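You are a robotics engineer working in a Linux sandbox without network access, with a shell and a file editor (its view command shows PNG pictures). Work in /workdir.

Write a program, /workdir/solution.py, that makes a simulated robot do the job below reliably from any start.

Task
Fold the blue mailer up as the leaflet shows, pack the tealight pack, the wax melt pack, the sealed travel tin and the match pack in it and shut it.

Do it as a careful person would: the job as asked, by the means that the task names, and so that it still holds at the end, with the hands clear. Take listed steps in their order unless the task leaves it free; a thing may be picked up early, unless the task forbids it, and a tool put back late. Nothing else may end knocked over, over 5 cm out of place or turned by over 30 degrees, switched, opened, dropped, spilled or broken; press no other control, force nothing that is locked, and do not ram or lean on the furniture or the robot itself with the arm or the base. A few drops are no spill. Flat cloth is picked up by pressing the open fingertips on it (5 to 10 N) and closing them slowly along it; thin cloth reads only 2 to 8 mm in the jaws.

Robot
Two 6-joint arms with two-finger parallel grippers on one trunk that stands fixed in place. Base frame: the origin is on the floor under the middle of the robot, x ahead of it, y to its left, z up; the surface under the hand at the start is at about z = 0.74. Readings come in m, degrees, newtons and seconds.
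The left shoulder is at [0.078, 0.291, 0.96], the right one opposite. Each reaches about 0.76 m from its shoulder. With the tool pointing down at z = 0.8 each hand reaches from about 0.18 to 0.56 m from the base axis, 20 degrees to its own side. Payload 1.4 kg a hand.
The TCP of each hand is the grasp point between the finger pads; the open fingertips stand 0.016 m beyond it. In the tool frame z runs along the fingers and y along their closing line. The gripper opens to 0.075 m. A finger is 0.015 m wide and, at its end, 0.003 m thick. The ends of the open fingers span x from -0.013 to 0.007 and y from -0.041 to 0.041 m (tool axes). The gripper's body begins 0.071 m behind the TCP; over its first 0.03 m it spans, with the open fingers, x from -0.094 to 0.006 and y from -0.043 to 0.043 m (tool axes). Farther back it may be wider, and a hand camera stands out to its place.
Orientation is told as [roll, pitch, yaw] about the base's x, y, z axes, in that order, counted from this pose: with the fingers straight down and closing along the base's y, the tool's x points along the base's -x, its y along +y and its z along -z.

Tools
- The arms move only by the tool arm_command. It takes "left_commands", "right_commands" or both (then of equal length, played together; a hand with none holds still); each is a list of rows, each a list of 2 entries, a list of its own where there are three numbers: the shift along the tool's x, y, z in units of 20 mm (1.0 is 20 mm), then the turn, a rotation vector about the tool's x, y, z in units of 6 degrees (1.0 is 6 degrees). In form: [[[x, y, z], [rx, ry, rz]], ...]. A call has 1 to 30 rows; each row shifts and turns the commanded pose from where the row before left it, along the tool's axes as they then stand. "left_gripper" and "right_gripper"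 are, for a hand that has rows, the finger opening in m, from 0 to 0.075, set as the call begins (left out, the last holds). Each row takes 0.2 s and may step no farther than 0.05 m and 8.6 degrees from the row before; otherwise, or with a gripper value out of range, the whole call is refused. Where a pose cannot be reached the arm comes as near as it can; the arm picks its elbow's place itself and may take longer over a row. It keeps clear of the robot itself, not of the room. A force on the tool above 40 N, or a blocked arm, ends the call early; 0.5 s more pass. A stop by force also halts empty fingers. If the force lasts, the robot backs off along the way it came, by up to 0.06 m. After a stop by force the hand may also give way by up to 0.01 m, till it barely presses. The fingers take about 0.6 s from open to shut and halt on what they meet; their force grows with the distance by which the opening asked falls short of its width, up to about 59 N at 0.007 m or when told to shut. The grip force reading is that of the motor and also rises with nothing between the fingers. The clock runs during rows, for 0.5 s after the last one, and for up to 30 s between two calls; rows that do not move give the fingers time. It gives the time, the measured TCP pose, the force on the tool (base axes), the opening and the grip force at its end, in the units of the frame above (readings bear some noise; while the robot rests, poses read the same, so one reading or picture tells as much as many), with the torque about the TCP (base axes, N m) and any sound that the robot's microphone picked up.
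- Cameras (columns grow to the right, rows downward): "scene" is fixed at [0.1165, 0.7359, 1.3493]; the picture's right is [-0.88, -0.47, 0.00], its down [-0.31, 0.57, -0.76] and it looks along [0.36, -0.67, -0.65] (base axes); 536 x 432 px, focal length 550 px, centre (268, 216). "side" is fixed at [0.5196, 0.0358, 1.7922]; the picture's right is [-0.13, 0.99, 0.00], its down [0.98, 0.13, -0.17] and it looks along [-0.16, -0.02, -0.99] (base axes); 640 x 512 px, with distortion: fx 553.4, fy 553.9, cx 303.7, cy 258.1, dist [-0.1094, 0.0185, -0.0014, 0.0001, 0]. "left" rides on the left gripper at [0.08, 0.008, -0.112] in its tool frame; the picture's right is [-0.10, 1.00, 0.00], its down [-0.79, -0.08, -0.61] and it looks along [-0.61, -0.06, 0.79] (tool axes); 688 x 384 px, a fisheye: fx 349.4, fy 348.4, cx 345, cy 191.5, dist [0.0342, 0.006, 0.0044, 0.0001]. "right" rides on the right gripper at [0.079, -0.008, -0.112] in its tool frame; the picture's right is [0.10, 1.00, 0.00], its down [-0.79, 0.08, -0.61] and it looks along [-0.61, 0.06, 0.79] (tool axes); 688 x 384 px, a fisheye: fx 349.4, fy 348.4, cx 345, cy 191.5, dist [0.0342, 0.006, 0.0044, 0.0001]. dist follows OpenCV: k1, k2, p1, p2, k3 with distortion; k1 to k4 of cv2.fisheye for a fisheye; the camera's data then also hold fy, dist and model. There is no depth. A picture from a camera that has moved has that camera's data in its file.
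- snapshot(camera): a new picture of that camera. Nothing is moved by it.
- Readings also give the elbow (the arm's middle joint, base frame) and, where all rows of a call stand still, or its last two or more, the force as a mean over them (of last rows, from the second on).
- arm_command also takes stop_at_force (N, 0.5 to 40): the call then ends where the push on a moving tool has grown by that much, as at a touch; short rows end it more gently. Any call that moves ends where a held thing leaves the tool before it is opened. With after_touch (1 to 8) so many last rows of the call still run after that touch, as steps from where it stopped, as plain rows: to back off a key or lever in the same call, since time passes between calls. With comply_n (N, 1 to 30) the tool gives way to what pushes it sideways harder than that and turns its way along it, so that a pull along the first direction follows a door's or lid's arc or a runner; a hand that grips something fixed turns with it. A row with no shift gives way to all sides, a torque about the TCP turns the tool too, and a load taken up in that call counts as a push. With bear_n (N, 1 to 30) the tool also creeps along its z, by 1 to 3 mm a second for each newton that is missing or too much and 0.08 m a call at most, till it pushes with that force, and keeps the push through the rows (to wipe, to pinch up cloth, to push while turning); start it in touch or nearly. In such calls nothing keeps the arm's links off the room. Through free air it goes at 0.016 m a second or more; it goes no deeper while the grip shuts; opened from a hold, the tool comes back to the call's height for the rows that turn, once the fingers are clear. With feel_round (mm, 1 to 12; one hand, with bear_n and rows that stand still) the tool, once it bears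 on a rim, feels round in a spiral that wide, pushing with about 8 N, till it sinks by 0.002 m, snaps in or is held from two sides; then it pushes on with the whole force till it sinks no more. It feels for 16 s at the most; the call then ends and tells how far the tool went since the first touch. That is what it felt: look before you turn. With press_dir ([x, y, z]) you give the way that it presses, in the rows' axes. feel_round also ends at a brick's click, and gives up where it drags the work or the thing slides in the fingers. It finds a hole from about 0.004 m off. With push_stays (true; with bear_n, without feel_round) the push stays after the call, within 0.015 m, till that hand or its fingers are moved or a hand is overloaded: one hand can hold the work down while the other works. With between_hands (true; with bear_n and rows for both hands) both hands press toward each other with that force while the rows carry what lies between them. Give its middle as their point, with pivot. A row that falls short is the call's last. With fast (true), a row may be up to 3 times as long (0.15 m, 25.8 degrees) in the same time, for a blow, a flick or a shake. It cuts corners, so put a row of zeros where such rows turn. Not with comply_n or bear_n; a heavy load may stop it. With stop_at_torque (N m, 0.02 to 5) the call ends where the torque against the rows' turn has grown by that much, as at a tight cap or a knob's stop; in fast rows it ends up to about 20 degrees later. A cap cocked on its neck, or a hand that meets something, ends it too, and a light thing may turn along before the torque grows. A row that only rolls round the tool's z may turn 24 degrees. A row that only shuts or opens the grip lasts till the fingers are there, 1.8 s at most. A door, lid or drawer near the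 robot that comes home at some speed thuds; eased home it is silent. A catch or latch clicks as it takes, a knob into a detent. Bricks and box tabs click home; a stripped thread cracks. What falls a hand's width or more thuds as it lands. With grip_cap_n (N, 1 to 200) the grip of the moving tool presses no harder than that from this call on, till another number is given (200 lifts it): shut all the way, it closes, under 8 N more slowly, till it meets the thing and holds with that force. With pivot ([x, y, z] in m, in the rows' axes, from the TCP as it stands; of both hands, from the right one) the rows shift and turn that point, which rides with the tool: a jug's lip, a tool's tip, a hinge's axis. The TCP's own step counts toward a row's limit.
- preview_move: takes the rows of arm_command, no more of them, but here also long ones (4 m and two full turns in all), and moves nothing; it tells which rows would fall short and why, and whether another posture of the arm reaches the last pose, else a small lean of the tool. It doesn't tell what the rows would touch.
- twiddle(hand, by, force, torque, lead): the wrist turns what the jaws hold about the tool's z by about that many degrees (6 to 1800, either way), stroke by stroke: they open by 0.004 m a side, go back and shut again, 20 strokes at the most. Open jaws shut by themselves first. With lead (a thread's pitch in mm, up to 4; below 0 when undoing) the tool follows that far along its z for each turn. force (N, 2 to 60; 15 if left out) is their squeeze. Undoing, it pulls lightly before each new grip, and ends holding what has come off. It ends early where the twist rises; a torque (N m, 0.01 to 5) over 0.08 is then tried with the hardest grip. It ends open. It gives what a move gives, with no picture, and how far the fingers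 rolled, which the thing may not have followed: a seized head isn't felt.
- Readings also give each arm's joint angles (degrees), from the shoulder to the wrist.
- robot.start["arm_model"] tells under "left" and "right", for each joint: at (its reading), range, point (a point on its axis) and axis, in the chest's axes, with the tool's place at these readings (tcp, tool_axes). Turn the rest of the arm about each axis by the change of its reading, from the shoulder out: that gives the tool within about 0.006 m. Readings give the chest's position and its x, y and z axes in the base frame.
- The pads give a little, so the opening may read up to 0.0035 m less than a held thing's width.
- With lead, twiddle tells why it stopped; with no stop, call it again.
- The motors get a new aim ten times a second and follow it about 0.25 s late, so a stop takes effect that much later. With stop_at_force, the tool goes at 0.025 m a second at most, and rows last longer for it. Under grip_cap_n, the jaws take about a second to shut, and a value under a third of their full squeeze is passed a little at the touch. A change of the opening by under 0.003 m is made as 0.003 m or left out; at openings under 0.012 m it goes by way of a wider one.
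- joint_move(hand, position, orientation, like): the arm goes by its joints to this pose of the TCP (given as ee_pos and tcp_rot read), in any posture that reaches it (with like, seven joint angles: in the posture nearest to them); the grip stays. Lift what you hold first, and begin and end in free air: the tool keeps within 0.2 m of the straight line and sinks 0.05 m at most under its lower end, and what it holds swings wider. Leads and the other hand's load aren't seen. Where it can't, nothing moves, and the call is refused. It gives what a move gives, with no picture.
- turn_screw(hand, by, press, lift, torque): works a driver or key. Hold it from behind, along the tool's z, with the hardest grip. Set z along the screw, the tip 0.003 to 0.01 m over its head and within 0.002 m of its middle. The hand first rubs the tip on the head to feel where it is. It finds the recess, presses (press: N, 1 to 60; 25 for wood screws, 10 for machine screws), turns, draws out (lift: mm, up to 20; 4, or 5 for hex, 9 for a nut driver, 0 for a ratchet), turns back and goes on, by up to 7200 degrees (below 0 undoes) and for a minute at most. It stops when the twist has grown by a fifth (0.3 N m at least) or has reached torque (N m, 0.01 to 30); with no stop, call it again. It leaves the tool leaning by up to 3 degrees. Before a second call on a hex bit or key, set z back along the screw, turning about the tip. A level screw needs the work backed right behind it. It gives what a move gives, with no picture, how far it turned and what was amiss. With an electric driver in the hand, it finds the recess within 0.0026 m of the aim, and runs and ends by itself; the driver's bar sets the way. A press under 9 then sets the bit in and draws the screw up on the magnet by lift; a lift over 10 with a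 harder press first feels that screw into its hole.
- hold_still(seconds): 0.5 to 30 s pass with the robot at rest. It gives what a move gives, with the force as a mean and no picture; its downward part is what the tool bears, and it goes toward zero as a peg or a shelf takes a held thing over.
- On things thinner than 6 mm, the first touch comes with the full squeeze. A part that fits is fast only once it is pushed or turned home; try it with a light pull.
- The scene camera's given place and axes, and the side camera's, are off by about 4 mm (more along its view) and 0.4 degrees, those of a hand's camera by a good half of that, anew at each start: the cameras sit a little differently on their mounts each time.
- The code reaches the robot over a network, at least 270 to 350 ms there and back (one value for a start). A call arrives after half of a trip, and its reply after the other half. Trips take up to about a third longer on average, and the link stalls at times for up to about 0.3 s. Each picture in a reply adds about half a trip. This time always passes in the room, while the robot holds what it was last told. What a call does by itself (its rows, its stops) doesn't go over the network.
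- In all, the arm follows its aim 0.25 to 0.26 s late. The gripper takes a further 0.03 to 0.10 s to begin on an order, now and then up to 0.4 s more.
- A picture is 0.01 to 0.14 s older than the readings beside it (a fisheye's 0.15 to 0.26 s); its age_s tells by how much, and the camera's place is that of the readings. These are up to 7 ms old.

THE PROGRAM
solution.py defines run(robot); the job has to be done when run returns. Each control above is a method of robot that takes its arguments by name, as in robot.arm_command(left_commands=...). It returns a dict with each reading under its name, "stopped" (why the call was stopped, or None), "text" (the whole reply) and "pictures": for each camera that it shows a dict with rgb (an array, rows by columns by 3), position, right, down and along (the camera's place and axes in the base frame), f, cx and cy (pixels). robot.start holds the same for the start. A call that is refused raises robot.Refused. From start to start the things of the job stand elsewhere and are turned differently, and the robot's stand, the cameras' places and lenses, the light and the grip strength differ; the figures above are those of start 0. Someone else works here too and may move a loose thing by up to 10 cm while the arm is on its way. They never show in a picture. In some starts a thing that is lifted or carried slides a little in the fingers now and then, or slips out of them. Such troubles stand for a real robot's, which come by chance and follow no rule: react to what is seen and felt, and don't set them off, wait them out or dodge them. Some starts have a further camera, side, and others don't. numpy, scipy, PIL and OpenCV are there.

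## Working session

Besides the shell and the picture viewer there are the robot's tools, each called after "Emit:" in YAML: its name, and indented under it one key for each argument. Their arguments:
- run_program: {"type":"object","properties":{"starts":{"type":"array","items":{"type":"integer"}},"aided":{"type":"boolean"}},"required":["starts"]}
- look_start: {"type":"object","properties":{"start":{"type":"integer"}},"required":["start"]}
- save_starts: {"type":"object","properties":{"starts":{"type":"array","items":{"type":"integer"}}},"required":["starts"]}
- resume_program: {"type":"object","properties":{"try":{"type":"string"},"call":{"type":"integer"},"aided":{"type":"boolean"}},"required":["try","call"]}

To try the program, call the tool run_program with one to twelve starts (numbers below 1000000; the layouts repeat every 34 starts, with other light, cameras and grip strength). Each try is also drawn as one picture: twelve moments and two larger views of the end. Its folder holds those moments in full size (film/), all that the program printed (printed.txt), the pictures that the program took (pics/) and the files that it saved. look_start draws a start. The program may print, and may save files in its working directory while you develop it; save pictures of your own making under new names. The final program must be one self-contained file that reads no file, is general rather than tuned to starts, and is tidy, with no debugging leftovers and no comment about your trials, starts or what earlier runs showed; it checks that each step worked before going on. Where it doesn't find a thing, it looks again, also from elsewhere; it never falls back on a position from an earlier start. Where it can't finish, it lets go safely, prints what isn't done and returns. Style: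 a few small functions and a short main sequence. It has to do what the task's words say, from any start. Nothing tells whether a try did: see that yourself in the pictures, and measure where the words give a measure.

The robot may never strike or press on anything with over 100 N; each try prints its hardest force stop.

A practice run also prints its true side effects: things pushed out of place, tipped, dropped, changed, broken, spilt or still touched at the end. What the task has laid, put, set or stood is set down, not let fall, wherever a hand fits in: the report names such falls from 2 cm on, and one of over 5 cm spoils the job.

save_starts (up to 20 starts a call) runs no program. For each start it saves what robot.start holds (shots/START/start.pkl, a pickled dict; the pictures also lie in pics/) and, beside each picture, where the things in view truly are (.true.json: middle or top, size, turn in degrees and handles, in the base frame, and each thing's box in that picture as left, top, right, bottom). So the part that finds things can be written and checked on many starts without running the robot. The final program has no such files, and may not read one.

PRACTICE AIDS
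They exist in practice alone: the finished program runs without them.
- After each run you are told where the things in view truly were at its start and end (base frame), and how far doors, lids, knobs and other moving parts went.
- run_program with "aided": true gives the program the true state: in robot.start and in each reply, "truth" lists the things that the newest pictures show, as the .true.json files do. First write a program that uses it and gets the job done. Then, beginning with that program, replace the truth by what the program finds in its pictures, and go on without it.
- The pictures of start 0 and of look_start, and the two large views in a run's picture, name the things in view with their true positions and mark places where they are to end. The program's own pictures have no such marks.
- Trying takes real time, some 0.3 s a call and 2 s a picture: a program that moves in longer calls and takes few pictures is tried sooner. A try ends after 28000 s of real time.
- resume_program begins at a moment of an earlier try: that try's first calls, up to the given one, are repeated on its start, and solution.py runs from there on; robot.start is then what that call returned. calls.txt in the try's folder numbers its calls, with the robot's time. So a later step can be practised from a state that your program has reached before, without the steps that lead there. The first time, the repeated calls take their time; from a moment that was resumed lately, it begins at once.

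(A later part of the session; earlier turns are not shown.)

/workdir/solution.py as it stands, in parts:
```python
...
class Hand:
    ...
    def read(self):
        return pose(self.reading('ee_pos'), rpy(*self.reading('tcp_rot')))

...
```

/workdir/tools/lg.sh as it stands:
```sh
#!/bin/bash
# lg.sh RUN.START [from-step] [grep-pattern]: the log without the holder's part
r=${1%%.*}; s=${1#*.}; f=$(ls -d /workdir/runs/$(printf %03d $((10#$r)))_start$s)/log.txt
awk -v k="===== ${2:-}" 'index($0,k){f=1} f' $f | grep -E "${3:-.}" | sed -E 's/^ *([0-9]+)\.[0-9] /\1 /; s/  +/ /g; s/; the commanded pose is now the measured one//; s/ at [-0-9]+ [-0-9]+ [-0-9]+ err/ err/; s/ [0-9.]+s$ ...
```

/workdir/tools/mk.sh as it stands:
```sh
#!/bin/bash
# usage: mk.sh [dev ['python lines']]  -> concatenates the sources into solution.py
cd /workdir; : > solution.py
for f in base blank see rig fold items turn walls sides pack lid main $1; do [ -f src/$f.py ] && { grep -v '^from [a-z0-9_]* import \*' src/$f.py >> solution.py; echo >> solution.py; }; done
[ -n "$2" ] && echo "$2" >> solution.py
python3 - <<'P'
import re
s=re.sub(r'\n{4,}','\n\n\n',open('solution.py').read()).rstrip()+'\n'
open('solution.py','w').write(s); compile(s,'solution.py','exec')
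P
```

```bash
cd /workdir; W=200 tools/lg.sh 74.40 shut_lid | tail -90
```

```text
810 c465 ===== shut_lid
811 c466 bring_lid_down | L 192 -17 193 e 2 3 3 F -0.8 0.4 -1.4 w44.5
814 c467 hover | R -126 -48 92 e -1 3 2 F 3.0 1.5 -0.5 w0.0
814 c470 #145 LOOK hover n377 ag0.94 err -12 2 1
818 c471 steady | R -86 -47 65 e -6 4 5 F 5.8 1.3 -8.4 w0.0
818 c474 #148 LOOK steady n377 ag0.94 err -13 2 1
822 c475 bring_lid_down | L -4 60 224 e -1 1 -3 F 0.9 -0.5 0.8 w44.5 | R -86 -46 64 e -6 5 4 F 4.6 0.5 -8.5 w0.0
826 c476 bring_lid_down | L -0 25 149 e 3 3 -5 F 0.1 1.5 -3.2 w44.7 | R -86 -46 63 e -6 5 3 F 3.9 -0.7 -8.5 w0.0
827 c477 bring_lid_down | L -0 24 143 e 3 8 -4 F -0.2 1.2 -2.8 w44.7 | R -86 -46 63 e -6 5 3 F 4.0 -0.6 -8.5 w0.0
827 c477 wedge lid 11 tuck 124
829 c478 bring_lid_down | L -0 20 141 e 3 9 -4 F 0.3 -0.5 -1.7 w45.0 | R -86 -46 63 e -6 5 3 F 4.1 0.0 -8.4 w0.0
829 c478 wedge lid 15 tuck 122
830 c479 bring_lid_down | L -1 13 140 e 2 8 -2 F -0.2 -0.9 -2.1 w45.0 | R -86 -46 63 e -5 5 3 F 3.9 0.4 -8.5 w0.0
830 c479 wedge lid 20 tuck 117
832 c480 bring_lid_down | L -0 9 136 e 3 7 -0 F -0.6 -1.1 -3.4 w40.3 | R -85 -46 63 e -5 5 3 F 3.1 0.1 -8.6 w0.0
832 c480 wedge lid 24 tuck 121
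833 c481 bring_lid_down | L -0 2 133 e 3 4 -0 F -0.8 -0.7 -4.0 w40.3 | R -85 -46 63 e -5 5 3 F 3.2 0.4 -8.6 w0.0
833 c481 wedge lid 30 tuck 119
834 c482 bring_lid_down | L -0 -12 123 e 3 -4 -3 F -1.2 0.2 -4.0 w40.3 | R -86 -46 63 e -5 5 3 F 3.3 0.4 -8.6 w0.0
834 c482 wedge lid 41 tuck 112
836 c483 bring_lid_down | L 1 -24 110 e 4 -10 -7 F -1.2 1.4 -3.9 w40.0 | R -85 -46 63 e -5 5 3 F 3.1 0.0 -8.6 w0.0
836 c483 wedge lid 53 tuck 107
836 c484 !! bring_lid_down stopped in row 1 (left hand): the held thing left the tool
840 c485 bring_lid_down | R -168 -53 85 e 2 -2 -5 F -4.3 -3.4 3.4 w0.0
842 c486 bring_lid_down | L -4 -22 105 e -1 -4 3 F -2.5 3.9 -6.2 w39.8
842 c486 wedge lid 53 tuck 115
843 c487 bring_lid_down | L -7 -22 96 e -4 0 3 F -0.4 2.3 -3.7 w40.0
843 c487 wedge lid 58 tuck 123
844 c488 bring_lid_down | L -6 -23 90 e -3 3 5 F -1.0 3.4 -3.9 w39.8
844 c488 wedge lid 61 tuck 125
845 c489 bring_lid_down | L -6 -25 84 e -3 3 5 F 0.3 2.0 -2.4 w40.0
845 c489 wedge lid 65 tuck 125
846 c490 bring_lid_down | L -6 -27 78 e -3 4 3 F 1.9 -0.8 -0.4 w40.0
846 c490 wedge lid 69 tuck 124
849 c491 bring_lid_down | L -5 -34 86 e -2 2 5 F -1.7 0.5 -5.7 w39.8
850 c492 press_lid | L -6 -41 84 e -3 7 3 F -0.8 -0.2 -4.3 w63.8
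850 c492 wedge lid 74 tuck 46
855 c493 press_lid | L -2 -51 62 e 2 -0 -3 F -1.2 -0.4 -10.6 w63.8
855 c493 wedge lid 93 tuck -7
861 c494 press_lid | L -11 -31 194 e -8 7 10 F -0.1 0.4 -2.0 w63.8
864 c495 fly | L 311 -123 173 e -9 12 -2 F 2.1 -1.5 1.0 w63.8 | R -336 -126 174 e 4 -0 -1 F 0.6 -0.3 0.8 w0.0
864 c499 #152 LOOK shut_lid n456 ag0.91 err -11 2 0 lid=79(91) tuck=80(89)
864 c499 !! WITHDRAW the lid does not stay shut
864 c500 #153 PEEK failed at 423 4 270 front=92(89) back=89(91) lid=79(91) tuck=80(89) outerL=90(90) topL=80(81) innerL=99(98) fearL=90(?) bearL=90(?) wingL=90(92) outerR=89(90) topR=80(82) innerR=99(
868 c501 fly | L 319 -131 173 e -7 12 -1 F 2.2 -1.5 0.7 w63.8
868 c501 joint_move
870 c503 fly | R -328 -146 175 e 6 -0 0 F 0.5 -0.3 -0.0 w0.0
870 c503 joint_move
871 c508 #157 LOOK regain n466 ag0.96 at 424 4 270 lid=85(91) tuck=81(89)
877 c509 fly | L 3 -46 153 e 3 -1 3 F -1.0 0.4 -1.6 w63.8
881 c510 press_lid | L 9 -62 66 e 13 -11 -12 F -0.9 0.5 -1.9 w63.8
881 c510 wedge lid 88 tuck -5
885 c511 press_lid | L 7 -64 62 e 11 -11 0 F -4.2 1.1 -15.3 w63.5
885 c511 wedge lid 91 tuck -9
891 c512 press_lid | L -3 -39 175 e 0 2 -6 F 1.4 -0.5 2.1 w63.8
895 c513 fly | L 324 -141 174 e -3 1 -1 F 0.1 -0.2 0.8 w63.8 | R -332 -148 174 e 1 -1 -1 F -0.0 0.1 0.7 w0.0
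895 c517 #161 LOOK shut_lid n531 ag0.97 at 425 4 270 lid=85(92)
895 c520 #164 PEEK end at 425 4 270 front=92(89) back=91(91) lid=85(92) tuck=86(88) outerL=90(90) topL=80(81) innerL=99(98) fearL=90(?) bearL=90(?) wingL=90(92) outerR=89(90) topR=80(82) innerR=99(97)
```

```bash
cd /workdir; W=200 tools/lg.sh 74.53 pack_items | sed -n 1,200p | grep -n -i -E "lower_int|WITHDRAW|!!|PEEK" | cut -c1-230 | tail -40; tools/mk.sh; wc -l solution.py; python3 -c "import ast;ast.parse(open('solution.py').read())"
```

```text
10:572 c308 lower_into_mailer | L 16 11 88 e -1 -1 3 F 0.4 0.5 -0.8 w41.1
11:572 c310 #101 LOOK lower_into_mailer n268 ag0.99 err -5 3 -0 back=89(89)
12:575 c311 lower_into_mailer | L 17 11 40 e 0 -1 4 F 0.1 1.1 -1.6 w41.1
13:577 c312 lower_into_mailer | L 32 28 37 e 1 -2 3 F 0.4 0.2 -0.9 w41.1
16:583 c315 lower_into_mailer | L 34 11 82 e 3 -1 -3 F 0.3 -0.4 1.3 w50.1
26:607 c327 lower_into_mailer | L 20 -7 88 e 1 0 3 F 0.3 0.7 -0.9 w39.1
27:607 c329 #105 LOOK lower_into_mailer n207 ag0.99 err -5 4 -0 lid=2(-2)
28:610 c330 lower_into_mailer | L 20 -9 41 e 1 -2 5 F 0.5 1.0 -1.8 w39.1
29:612 c331 lower_into_mailer | L 28 -16 39 e -5 3 9 F 0.6 -0.5 -2.8 w39.0
32:618 c334 lower_into_mailer | L 35 -10 83 e 2 -2 -2 F 0.4 -0.3 0.9 w48.1
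42:643 c346 lower_into_mailer | R 30 10 85 e 0 -1 0 F 0.2 0.1 -0.1 w49.7
43:643 c348 #109 LOOK lower_into_mailer n151 ag0.98 err -5 3 0 lid=2(-2)
44:647 c349 lower_into_mailer | R 29 13 47 e -1 1 11 F -0.1 2.4 -4.0 w49.8
45:648 c350 lower_into_mailer | R 26 10 80 e 4 -1 -5 F -0.3 -1.0 1.6 w49.7
46:648 c352 #111 LOOK lower_into_mailer n153 ag0.98 err -6 3 0 lid=2(-2)
47:651 c353 lower_into_mailer | R 23 11 46 e 1 0 10 F 0.0 1.9 -3.6 w49.7
48:653 c354 lower_into_mailer | R 17 10 80 e 3 -1 -5 F -0.2 -1.1 1.8 w49.4
49:653 c356 #113 LOOK lower_into_mailer n141 ag0.98 err -6 3 -0 lid=2(-2)
50:656 c357 lower_into_mailer | R 15 12 49 e 1 1 13 F -0.0 2.3 -4.1 w49.4
55:667 c361 !! WITHDRAW the sealed travel tin catches on a wall
56:667 c362 #114 PEEK failed err -6 3 -0 front=90(?) back=89(?) lid=2(?) outerL=89(?) topL=80(?) innerL=99(?) fearL=90(?) bearL=90(?) outerR=90(90) topR=80(80) innerR=99(99) fearR=90(90) bearR=90(90)
70:702 c382 lower_into_mailer | R 30 9 84 e -0 -2 -1 F 0.2 0.2 0.3 w49.3
71:702 c384 #121 LOOK lower_into_mailer n204 ag0.98 err -7 4 -0 lid=-0(-2)
72:705 c385 lower_into_mailer | R 28 11 39 e -2 -1 3 F 0.1 1.2 -1.2 w49.3
73:707 c386 lower_into_mailer | R 44 26 35 e -0 -2 1 F 0.1 -0.0 -0.3 w49.3
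76:713 c389 lower_into_mailer | R 44 10 79 e 0 -2 -6 F 0.1 -1.0 1.9 w58.4
97:760 c413 lower_into_mailer | R 27 -10 88 e -1 -0 3 F 0.2 0.7 -0.9 w34.8
98:760 c415 #127 LOOK lower_into_mailer n196 ag0.98 err -6 4 0
99:763 c416 lower_into_mailer | R 24 -11 39 e -4 -1 3 F 0.2 1.2 -1.7 w34.8
100:765 c417 lower_into_mailer | R 40 -25 31 e -2 -0 2 F 0.1 0.0 -0.7 w34.8
103:771 c420 lower_into_mailer | R 43 -11 82 e 1 -1 -3 F 0.0 -0.4 1.2 w43.9
1915 solution.py
```

```bash
cd /workdir; sed -n 1,480p solution.py
```

```text
import re
from contextlib import suppress
from itertools import product

import numpy as np
import cv2
from scipy.optimize import least_squares
from scipy.spatial.transform import Rotation as Rot

DOWN = np.diag([-1.0, 1.0, -1.0])


def unit(v):
    v = np.asarray(v, float)
    return v / np.linalg.norm(v)


def turn(axis, degrees):
    return cv2.Rodrigues(unit(axis) * np.radians(degrees))[0]


def pose(p, R=np.eye(3)):
    T = np.eye(4)
    T[:3, :3], T[:3, 3] = R, p
    return T


def apply(T, P):
    return np.asarray(P, float) @ T[:3, :3].T + T[:3, 3]


def rpy(r, p, y):
    return Rot.from_euler('xyz', [r, p, y], degrees=True).as_matrix() @ DOWN


def rotvec(R):
    return Rot.from_matrix(R).as_rotvec()


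def blend(A, B, s):
    w = rotvec(A[:3, :3].T @ B[:3, :3])
    return pose(A[:3, 3] + s * (B[:3, 3] - A[:3, 3]), A[:3, :3] @ Rot.from_rotvec(s * w).as_matrix())


def apart(A, B):
    return np.linalg.norm(A[:3, 3] - B[:3, 3]), np.degrees(np.linalg.norm(rotvec(A[:3, :3].T @ B[:3, :3])))


class Kin:
    def __init__(self, model, chest):
        use = [0, 1, 3, 4, 5, 6]
        self.at = np.radians(np.array(model['at'])[use])
        self.lo, self.hi = np.radians(np.array(model['range'])[use]).T
        self.point = np.array(model['point'])[use] + chest
        self.axis = np.array([unit(a) for a in np.array(model['axis'])[use]])
        R = Rot.from_matrix(np.array(model['tool_axes']).T).as_matrix()
        self.tool = pose(np.array(model['tcp']) + chest, R)
        self.K = [np.cross(np.eye(3), a) for a in self.axis]

    def fk(self, q):
        R, t, pts, axes = np.eye(3), np.zeros(3), [], []
        for K, a, p, d in zip(self.K, self.axis, self.point, q - self.at):
            pts.append(R @ p + t)
            axes.append(R @ a)
            J = np.eye(3) + np.sin(d) * K + (1 - np.cos(d)) * K @ K
            t, R = t + R @ (p - J @ p), R @ J
        return pose(t, R) @ self.tool, np.array(pts), np.array(axes)

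    def jac(self, q):
        T, pts, axes = self.fk(q)
        return T, np.vstack([np.cross(axes, T[:3, 3] - pts).T, axes.T])

    def ik(self, T, q=None):
        q = self.at.copy() if q is None else q.copy()
        for _ in range(60):
            F, J = self.jac(q)
            e = np.r_[T[:3, 3] - F[:3, 3], cv2.Rodrigues(T[:3, :3] @ F[:3, :3].T)[0].ravel()]
            if np.abs(e).max() < 2e-5:
                return q, np.degrees(min((q - self.lo).min(), (self.hi - q).min()))
            d = J.T @ np.linalg.solve(J @ J.T + 1e-4 * np.eye(6), e)
            q = np.clip(q + d * min(1, 0.4 / np.abs(d).max()), self.lo - 0.7, self.hi + 0.7)
        return q, -99.0


def project(p, P):
    d = np.asarray(P, float) - np.asarray(p['position'])
    x, y, z = d @ np.asarray(p['right']), d @ np.asarray(p['down']), d @ np.asarray(p['along'])
    if p.get('model') == 'fisheye':
        r = np.hypot(x, y) + 1e-12
        t, k = np.arctan2(r, z), p['dist']
        t = t * (1 + k[0] * t ** 2 + k[1] * t ** 4 + k[2] * t ** 6 + k[3] * t ** 8)
        u, v = x / r * t, y / r * t
    else:
        u, v = x / z, y / z
        if 'dist' in p:
            k1, k2, p1, p2, k3 = p['dist']
            r2 = u * u + v * v
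            g = 1 + k1 * r2 + k2 * r2 ** 2 + k3 * r2 ** 3
            u, v = u * g + 2 * p1 * u * v + p2 * (r2 + 2 * u * u), v * g + p1 * (r2 + 2 * v * v) + 2 * p2 * u * v
    return np.stack([p['cx'] + p['f'] * u, p['cy'] + p.get('fy', p['f']) * v], -1)


TABLE = 0.74
CARD = 0.0025
TIN = 'sealed travel tin'
ITEMS = {'tealight pack': (82, 42, 19), 'wax melt pack': (75, 40, 18), TIN: (50, 50, 21), 'match pack': (56, 36, 17)}


def mirrored(points):
    return points + [(-x, y) for x, y in points[::-1]]


def build_panels():
    """name -> (parent, point on the crease, its axis, outline) in mm, in the flat blank's frame; the base tips about its back edge."""
    X, Y = np.array([1.0, 0, 0]), np.array([0, 1.0, 0])
    panels = {
        'base': (None, (0, 59), -X, mirrored([(93, -59), (93, 59)])),
        'front': ('base', (0, -59), -X, mirrored([(0, -106), (6, -108), (9, -112), (10, -116.5), (90, -116.5), (90, -59)])),
        'back': ('base', (0, 59), X, mirrored([(90, 59), (90, 117)])),
        'lid': ('back', (0, 117), X, mirrored([(82, 117), (82, 231.4)])),
        'tuck': ('lid', (0, 231.4), X, mirrored([(77.5, 231.4), (77.5, 264), (75, 273), (69, 280), (60, 283)])),
    }
    ear = [(90, 62), (140, 62), (145, 66), (145, 98), (121, 112), (90, 115)]
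    for side, s in (('L', -1), ('R', 1)):
        parts = {
            'outer': ('base', 93.2, [(93.2, -59.5), (151.2, -59.5), (151.2, 59.5), (93.2, 59.5)]),
            'top': ('outer' + side, 151.2, [(151.2, -55.5), (158, -55.5), (158, 55.5), (151.2, 55.5)]),
            'inner': ('top' + side, 158, [(158, -55.5), (214, -52.5), (214, 52.5), (158, 55.5)]),
            'fear': ('front', 90, [(x, -y) for x, y in ear[::-1]]),
            'bear': ('back', 90, ear),
            'wing': ('lid', 82, [(82, 120), (92, 122), (103, 129), (113, 139), (122, 152), (131, 168), (131, 207), (82, 225)]),
        }
        for name, (parent, x, outline) in parts.items():
            panels[name + side] = (parent, (s * x, 0), -s * Y, [(s * u, v) for u, v in outline][::s])
    return panels


PANELS = build_panels()


def crease_pose(name, angle):
    _, point, axis, _ = PANELS[name]
    R, p = turn(axis, angle), np.array([*point, CARD * 500]) / 1000
    return pose(p - R @ p, R)


def panel_pose(name, angles):
    parent = PANELS[name][0]
    return (panel_pose(parent, angles) if parent else np.eye(4)) @ crease_pose(name, angles[name])


def panel_poses(angles):
    poses = {}
    for name, (parent, *_) in PANELS.items():
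        poses[name] = poses.get(parent, np.eye(4)) @ crease_pose(name, angles.get(name, 0.0))
    return poses


SLOTS = [[(sx * 84, sy * 18.5), (sx * 84, sy * 43.5), (sx * 89, sy * 43.5), (sx * 89, sy * 18.5)][::sx * sy] for sx in (-1, 1) for sy in (-1, 1)]


def edge_samples(spacing=4.0):
    """Points along every panel's outline: panel number, point, direction of the edge."""
    rows = []
    for k, (name, panel) in enumerate(PANELS.items()):
        for outline in [panel[3]] + (SLOTS if name == 'base' else []):
            for a, b in zip(np.array(outline, float), np.roll(outline, -1, 0)):
                n = int(np.linalg.norm(b - a) / spacing)
                rows += [[k, *(a + (b - a) * (i + 0.5) / n) / 1000, CARD / 2, *unit(b - a), 0] for i in range(n)]
    rows = np.array(rows)
    return rows[:, 0].astype(int), rows[:, 1:4], rows[:, 4:]


def rim_samples():
    """The corners of every panel, and enough points between them to follow a fisheye's bend."""
    rows = np.array([[k, *(a + (b - a) * s) / 1000, CARD / 2] for k, panel in enumerate(PANELS.values())
                     for a, b in zip(np.array(panel[3], float), np.roll(panel[3], -1, 0))
                     for s in np.linspace(0, 1, 1 + int(np.linalg.norm(b - a) / 25), endpoint=False)])
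    return rows[:, 0].astype(int), rows[:, 1:]


def panel_masks():
    masks = np.zeros((len(PANELS), 900, 900), np.uint8)
    for mask, (name, panel) in zip(masks, PANELS.items()):
        for outline, value in [(panel[3], 1)] + [(s, 0) for s in SLOTS if name == 'base']:
            cv2.fillPoly(mask, [np.int32((np.array(outline) + (225, 140)) * 32)], value, shift=4)
    return masks


EDGE_PANEL, EDGE_POINT, EDGE_ALONG = edge_samples()
RIM_PANEL, RIM_POINT = rim_samples()
COMPASS = np.array([f(np.arange(24) * np.pi / 12) for f in (np.cos, np.sin)])
MASKS = panel_masks()


def cast(frames, origin, rays):
    """For rays from origin: the number of the first panel met (-1: none) and how far along the ray it is."""
    first, depth = np.full(len(rays), -1), np.full(len(rays), np.inf)
    for k, T in enumerate(frames):
        o, d = T[:3, :3].T @ (origin - T[:3, 3]), rays @ T[:3, :3]
        t = (CARD / 2 - o[2]) / (d[:, 2] + 1e-12)
        cell = np.clip((o[:2] + t[:, None] * d[:, :2] + (0.225, 0.14)) * 2000 + 0.5, 0, 899).astype(int)
        hit = (t > 0) & (t < depth) & (MASKS[k, cell[:, 1], cell[:, 0]] > 0)
        first[hit], depth[hit] = k, t[hit]
    return first, depth


def frames_of(M, angles):
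    return np.array([M @ T for T in panel_poses(angles).values()])


def carried(frames, points):
    return np.einsum('nij,nj->ni', frames[:, :3, :3], points) + frames[:, :3, 3]


def camera_pose(pic):
    return pose(pic['position'], Rot.from_matrix(np.array([pic['right'], pic['down'], pic['along']]).T).as_matrix())


def posed(pic, C):
    return dict(pic, position=C[:3, 3], right=C[:3, 0], down=C[:3, 1], along=C[:3, 2])


def sample(image, uv):
    uv = uv.astype(np.float32)
    return cv2.remap(image, uv[..., 0], uv[..., 1], cv2.INTER_LINEAR, borderMode=cv2.BORDER_REPLICATE)


def blueness(rgb):
    rgb = rgb.astype(np.float32)
    return (rgb[..., 2] - rgb[..., 0]) / (rgb[..., 2] + rgb[..., 0] + 12)


def find_edges(pic, frames, reach):
    """Seeks the blank's visible outline in a picture, up to reach pixels from where the model puts it."""
    F, eye = frames[EDGE_PANEL], np.asarray(pic['position'])
    P, along, normal = carried(F, EDGE_POINT), carried(F, EDGE_ALONG) - F[:, :3, 3], F[:, :3, 2]
    out = np.cross(P - eye, along)
    out *= (np.sign(np.sum(out * np.cross(along, normal), 1)) / (np.linalg.norm(out, axis=1) + 1e-12))[:, None]
    face = np.sign(np.sum(out * normal, 1))[:, None] * CARD / 2
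    own, near = cast(frames, eye, P - 0.0012 * out - eye)
    behind, _ = cast(frames, eye, P + 0.002 * out - eye)
    P = P + face * normal
    uv = project(pic, P)
    t = project(pic, P + 0.001 * along) - uv
    n = np.c_[t[:, 1], -t[:, 0]] / (np.linalg.norm(t, axis=1, keepdims=True) + 1e-9)
    n *= np.sign(np.sum(n * (project(pic, P + 0.001 * out) - uv), 1))[:, None]
    h, w = pic['rgb'].shape[:2]
    ok = (own == EDGE_PANEL) & (behind < 0) & (uv > 3).all(1) & (uv < (w - 4, h - 4)).all(1) & ((P - eye) @ pic['along'] > 0.02)
    if ok.sum() < 5:
        return None
    i = np.flatnonzero(ok)
    s = np.arange(-reach - 3, reach + 3.1, 0.5)
    side = np.c_[n[i, 1], -n[i, 0]][:, None]
    line = uv[i, None] + s[None, :, None] * n[i, None]
    rgb = sum(sample(pic['rgb'], line + d * side).astype(np.float32) for d in (-1, 0, 1)) / 3
    blue, red = blueness(rgb), rgb[..., 0]
    fall = (blue[:, 2:-10] - blue[:, 10:-2]) * (blue[:, :-12] > 0.06) * (blue[:, 12:] < -0.03) * (red[:, 12:] > 50)
    j = np.argmax(fall * np.exp(-0.25 * (s[6:-6] / reach) ** 2), 1)
    rows = np.arange(len(i))[:, None]
    window = (rgb[..., 0] - 0.5 * rgb[..., 2])[rows, j[:, None] + np.arange(13)]
    low, high = window[:, :6].min(1, keepdims=True), window[:, 7:].max(1, keepdims=True)
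    rise = np.clip((window - low) / (high - low + 1e-6), 0, 1)
    rise[np.arange(13) < np.argmin(window[:, :6], 1)[:, None]] = 0
    rise[np.arange(13) > 7 + np.argmax(window[:, 7:], 1)[:, None]] = 1
    offset = s[6 + j] + 3.25 - 0.5 * rise.sum(1)
    good = fall[rows[:, 0], j] > 0.12
    i, offset = i[good], offset[good]
    return dict(panel=EDGE_PANEL[i], point=EDGE_POINT[i] + face[i] * [0, 0, 1], uv=uv[i] + offset[:, None] * n[i], normal=n[i], sought=int(ok.sum()))


def edge_misfit(pic, frames, e):
    return np.sum((project(pic, carried(frames[e['panel']], e['point'])) - e['uv']) * e['normal'], 1)


def twist(x):
    return pose(x[:3], cv2.Rodrigues(x[3:6])[0])


def find_tip(pic, guess):
    """The pixel of the dark fingertip's apex near guess, or None."""
    u, v = np.int32(guess) - (24, 22)
    light = cv2.resize(pic['rgb'][v:v + 50, u:u + 48].max(2).astype(np.float32), None, fx=4, fy=4, interpolation=cv2.INTER_CUBIC)
    finger, ground = np.percentile(light[150:], 15), np.median(light[:30])
    if ground < 1.5 * finger + 10:
        return None
    _, labels = cv2.connectedComponents(np.uint8(light < (finger + ground) / 2))
    rows, cols = np.nonzero(labels == np.argmax(np.bincount(labels[-1], minlength=2)[1:]) + 1)
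    if len(rows) < 800 or rows.min() < 8:
        return None
    top = rows < rows.min() + 10
    return np.array([u + (cols[top].mean() + 0.5) / 4 - 0.5, v + rows.min() / 4 - 0.5])


def tints(rgb):
    """Each pixel's redness and blueness, counted from the table's."""
    light = np.log(cv2.GaussianBlur(rgb, (3, 3), 0).astype(np.float32) + 6)
    red, blue = light[..., 0] - light[..., 1], light[..., 2] - light[..., 1]
    wood = (rgb.max(2) > 70) & (abs(red - 0.1) < 0.17) & (abs(blue + 0.21) < 0.12)
    if wood.sum() < 500:
        return red - 0.09, blue + 0.19
    return red - np.median(red[wood]), blue - np.median(blue[wood])


def card_map(pic):
    """At a third of the size: 1 where a picture shows blue card, -1 where it shows the table, 0 where there is no telling."""
    rgb = pic['rgb']
    red, blue = tints(rgb)
    other = np.float32((rgb.max(2) > 75) & (blue - red < 0.12) & (blue > -0.17) & (abs(red - 0.07) < 0.17))
    for finger in pic.get('fingers', ()):
        cv2.fillConvexPoly(other, cv2.convexHull(np.int32(finger)), 0)
    card = (red < -0.2) & (blue > 0.22) & (rgb.max(2) > 25)
    return cv2.resize(card - other, (rgb.shape[1] // 3, rgb.shape[0] // 3), interpolation=cv2.INTER_AREA)


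def silhouette(pic, shape, frames):
    mask = np.zeros(shape, np.uint8)
    uv = np.int32(np.clip((project(pic, carried(frames[RIM_PANEL], RIM_POINT)) - 1) / 3, -900, 900) * 16)
    for outline in np.split(uv, np.flatnonzero(np.diff(RIM_PANEL)) + 1):
        cv2.fillPoly(mask, [outline], 1, shift=4)
    return mask


def cover(pic, shown, frames):
    """How much blue card the model's silhouette covers in a picture, less all else that it covers."""
    return float(shown[silhouette(pic, shown.shape, frames) > 0].sum())


def overhang(pic, frames):
    """How much blue card sticks out of the model's silhouette, as a share of it."""
    card = np.uint8(card_map(pic) > 0.5)
    mask = silhouette(pic, card.shape, frames)
    labels = cv2.connectedComponents(card | mask)[1]
    return np.sum(np.isin(labels, labels[mask > 0]) & (cv2.dilate(mask, np.ones((3, 3))) == 0)) / (mask.sum() + 50)


def climb(score, start, steps, halvings=3):
    """Pattern search for the highest score."""
    best, top = np.array(start, float), score(start)
    for level in range(halvings):
        for _ in range(12):
            before = top
            for step in np.vstack([np.diag(steps), -np.diag(steps)]) / 2 ** level:
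                value = score(best + step)
                if value > top:
                    best, top = best + step, value
            if top == before:
                break
    return top, best


def on_table(pic, uv, z=TABLE):
    """The point at height z that a pixel shows."""
    ahead = np.asarray(pic['position']) + np.asarray(pic['along']) * min(0.5, (pic['position'][2] - z) / max(0.2, -pic['along'][2]))
    return least_squares(lambda p: project(pic, [*p, z]) - uv, ahead[:2], x_scale=0.01, max_nfev=30).x


def find_mailer(pics, angles):
    """The mailer's place, sought over the whole table."""
    maps = [card_map(pic) for pic in pics]
    grid = np.array([(x, y, TABLE) for x in np.arange(0.14, 0.72, 0.01) for y in np.arange(-0.45, 0.46, 0.01)])
    blue = sum(cv2.remap(m, *np.float32((project(pic, grid) - 1) / 3).T[:, None], cv2.INTER_LINEAR)[0] for pic, m in zip(pics, maps)) > 0.5
    if blue.sum() < 120:
        return None
    shape = frames_of(np.eye(4), angles)
    centre = carried(shape[RIM_PANEL], RIM_POINT).mean(0) * (1, 1, 0)

    def score(p):
        frames = lying(p) @ pose(-centre) @ shape
        return sum(cover(pic, m, frames) for pic, m in zip(pics, maps))
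    middle = np.median(grid[blue, :2], 0)
    seeds = [climb(score, [*middle, yaw], (0.02, 0.02, 0.15), 1) for yaw in np.arange(12) * np.pi / 6]
    best = climb(score, max(seeds, key=lambda s: s[0])[1], (0.01, 0.01, 0.06))[1]
    return np.array([*apply(lying(best), -centre)[:2], best[2]])


def item_mask(rgb, name):
    red, blue = tints(rgb)
    mask = {'tealight pack': lambda: (red + 1.2 * np.maximum(blue, 0) < -0.1) & (blue > -0.55),
            'wax melt pack': lambda: (blue > 0.21) & (red > -0.025) & (red < 0.35),
            'sealed travel tin': lambda: (blue < -0.17) & (red > -0.1) & (red < 0.14 - 0.2 * blue),
            'match pack': lambda: red > 0.24 - 0.3 * np.minimum(blue, 0) - 0.09 * (rgb[..., 0] > 244) * (blue > -0.05)}[name]() & (rgb.max(2) > 25)
    if name == TIN:
        gleam = (rgb[..., :2].min(2) > 240) & (cv2.dilate(np.uint8(mask), np.ones((25, 25))) > 0)
        mask |= gleam & (np.median(rgb[..., 1]) < 205)
    return cv2.morphologyEx(cv2.medianBlur(np.uint8(mask), 3), cv2.MORPH_CLOSE, np.ones((3, 3)))


def item_points(name):
    length, width, height = ITEMS[name]
    if name == TIN:
        rim = COMPASS.T * width / 2
    else:
        rim = np.array([(x * length / 2, y * width / 2) for x in (-1, 0, 1) for y in (-1, 0, 1)])
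    return np.array([(*p, z) for p in rim for z in (0, height)]) / 1000


def lying(place):
    return pose([place[0], place[1], TABLE], turn([0, 0, 1], np.degrees(place[2])))


def lightness(pic, name, T):
    """How light an item's top is against the table round it."""
    top = np.array([(x, y, 1) for x in np.linspace(-0.35, 0.35, 7) for y in np.linspace(-0.3, 0.3, 5)]) * ITEMS[name] / 1000
    ring = np.c_[COMPASS.T * 0.06, np.zeros(24)]
    top, ring = (sample(pic['rgb'], project(pic, apply(T, P))[None])[0].max(1) for P in (top, ring))
    return np.percentile(top, 60) / (np.percentile(ring, 60) + 1)


def looks_right(pic, mask, name, place, known):
    """Tells an item from shadows and cups of its tint. Only near its known place may a pack be dark, as in the hand's shadow."""
    light = lightness(pic, name, lying(place))
    if name == TIN:
        top = apply(lying(place), item_points(name)[1::2] * (0.8, 0.8, 1))
        return light * sample(mask, project(pic, top)[None]).mean() > 0.42
    return light > 0.93 or (known is not None and np.linalg.norm(place[:2] - known[:2]) < 0.04)


def find_item(pic, name, known=None):
    """Fits an item's outline to each patch of its colour. Gives (misfit, place) for each."""
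    mask, points, found = item_mask(pic['rgb'], name), item_points(name), []
    count, labels, stats, centres = cv2.connectedComponentsWithStats(mask)
    for k in sorted(range(1, count), key=lambda k: -stats[k, 4])[:6]:
        centre = on_table(pic, centres[k], TABLE + 0.012)
        if stats[k, 4] < 50 or not (0.1 < centre[0] < 0.85 and abs(centre[1]) < 0.6):
            continue
        seen = (np.argwhere(labels == k)[:, ::-1] @ COMPASS).max(0) + 0.3

        def misfit(place):
            return (project(pic, apply(lying(place), points)) @ COMPASS).max(0) - seen
        size = np.mean(seen + np.roll(seen, 12))
        fits = [least_squares(misfit, [*centre, yaw], x_scale=(0.01, 0.01, 0.3), loss='soft_l1', max_nfev=20) for yaw in (0.1, 1.1, 2.1)[:1 if name == TIN else 3]]
        fit = min(fits, key=lambda f: f.cost)
        if looks_right(pic, mask, name, fit.x, known):
            found.append((max(0, np.mean(abs(fit.fun)) - 0.3) / size, fit.x))
    return found


SPRING = np.array([80, 80, 80, 10, 10, 10.0])
FLEX = np.array([0.31, 0.07, 0.03, 0.04, 0.1, 0.11])
APEX = np.array([[0.007, -0.0385, 0.0133], [0.007, 0.0385, 0.0133]])
HULL = np.array([(x, y, z) for x in (-94, 7) for y in (-45, 45) for z in (-71, -100)] + [(x, y, z) for x in (70, 102) for y in (-20, 20) for z in (-105, -135)]) / 1000
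OPEN_HULL = np.vstack([HULL, [(x, y, -0.055) for x in (-0.08, 0.007) for y in (-0.067, 0.067)]])
FINGER = np.array([(x, y, z) for z, slant, thick in ((17, -7, 3), (-30, -52, 17), (-75, -94, 32)) for x in (slant, 8) for y in (-1, thick)])
NAME = {'L': 'left', 'R': 'right'}
FOLDS = list(PANELS)


class Failed(Exception):
    """A step has not worked."""


class Belief:
    """A Gaussian over the arms' and cameras' errors, the mailer's place and its fold angles."""
    ARM = [0.05] * 6 + [0.004] * 3 + [0.008] * 3
    CAMERA = [0.004, 0.004, 0.007] + [0.007] * 3
    PARTS = dict(place=[0.02, 0.02, 0.1], **{name: [0.05] for name in FOLDS},
                 left=ARM, right=ARM, scene=CAMERA, side=CAMERA, jitter=[0.0006] * 3 + [0.002] * 3)
    COARSE = np.array([0.005, 0.005, 0.04] + [3.5] * len(FOLDS) + [0.03] * 42)

    def __init__(self):
        ends = np.cumsum([len(v) for v in self.PARTS.values()])
        self.index = {k: np.arange(e - len(v), e) for (k, v), e in zip(self.PARTS.items(), ends)}
        self.x = np.zeros(ends[-1])
        self.cov = np.diag(np.concatenate(list(self.PARTS.values())) ** 2)

    def get(self, name, x=None):
        return (self.x if x is None else x)[self.index[name]]

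    def reset(self, name, value, spread):
        i = self.index[name]
        self.x[i], self.cov[i], self.cov[:, i] = value, 0, 0
        self.cov[i, i] = np.square(spread)

    def loosen(self, name, spread):
        i = self.index[name]
        self.cov[i, i] += np.square(spread)

    def place(self, x=None):
        return lying(self.get('place', x))
```

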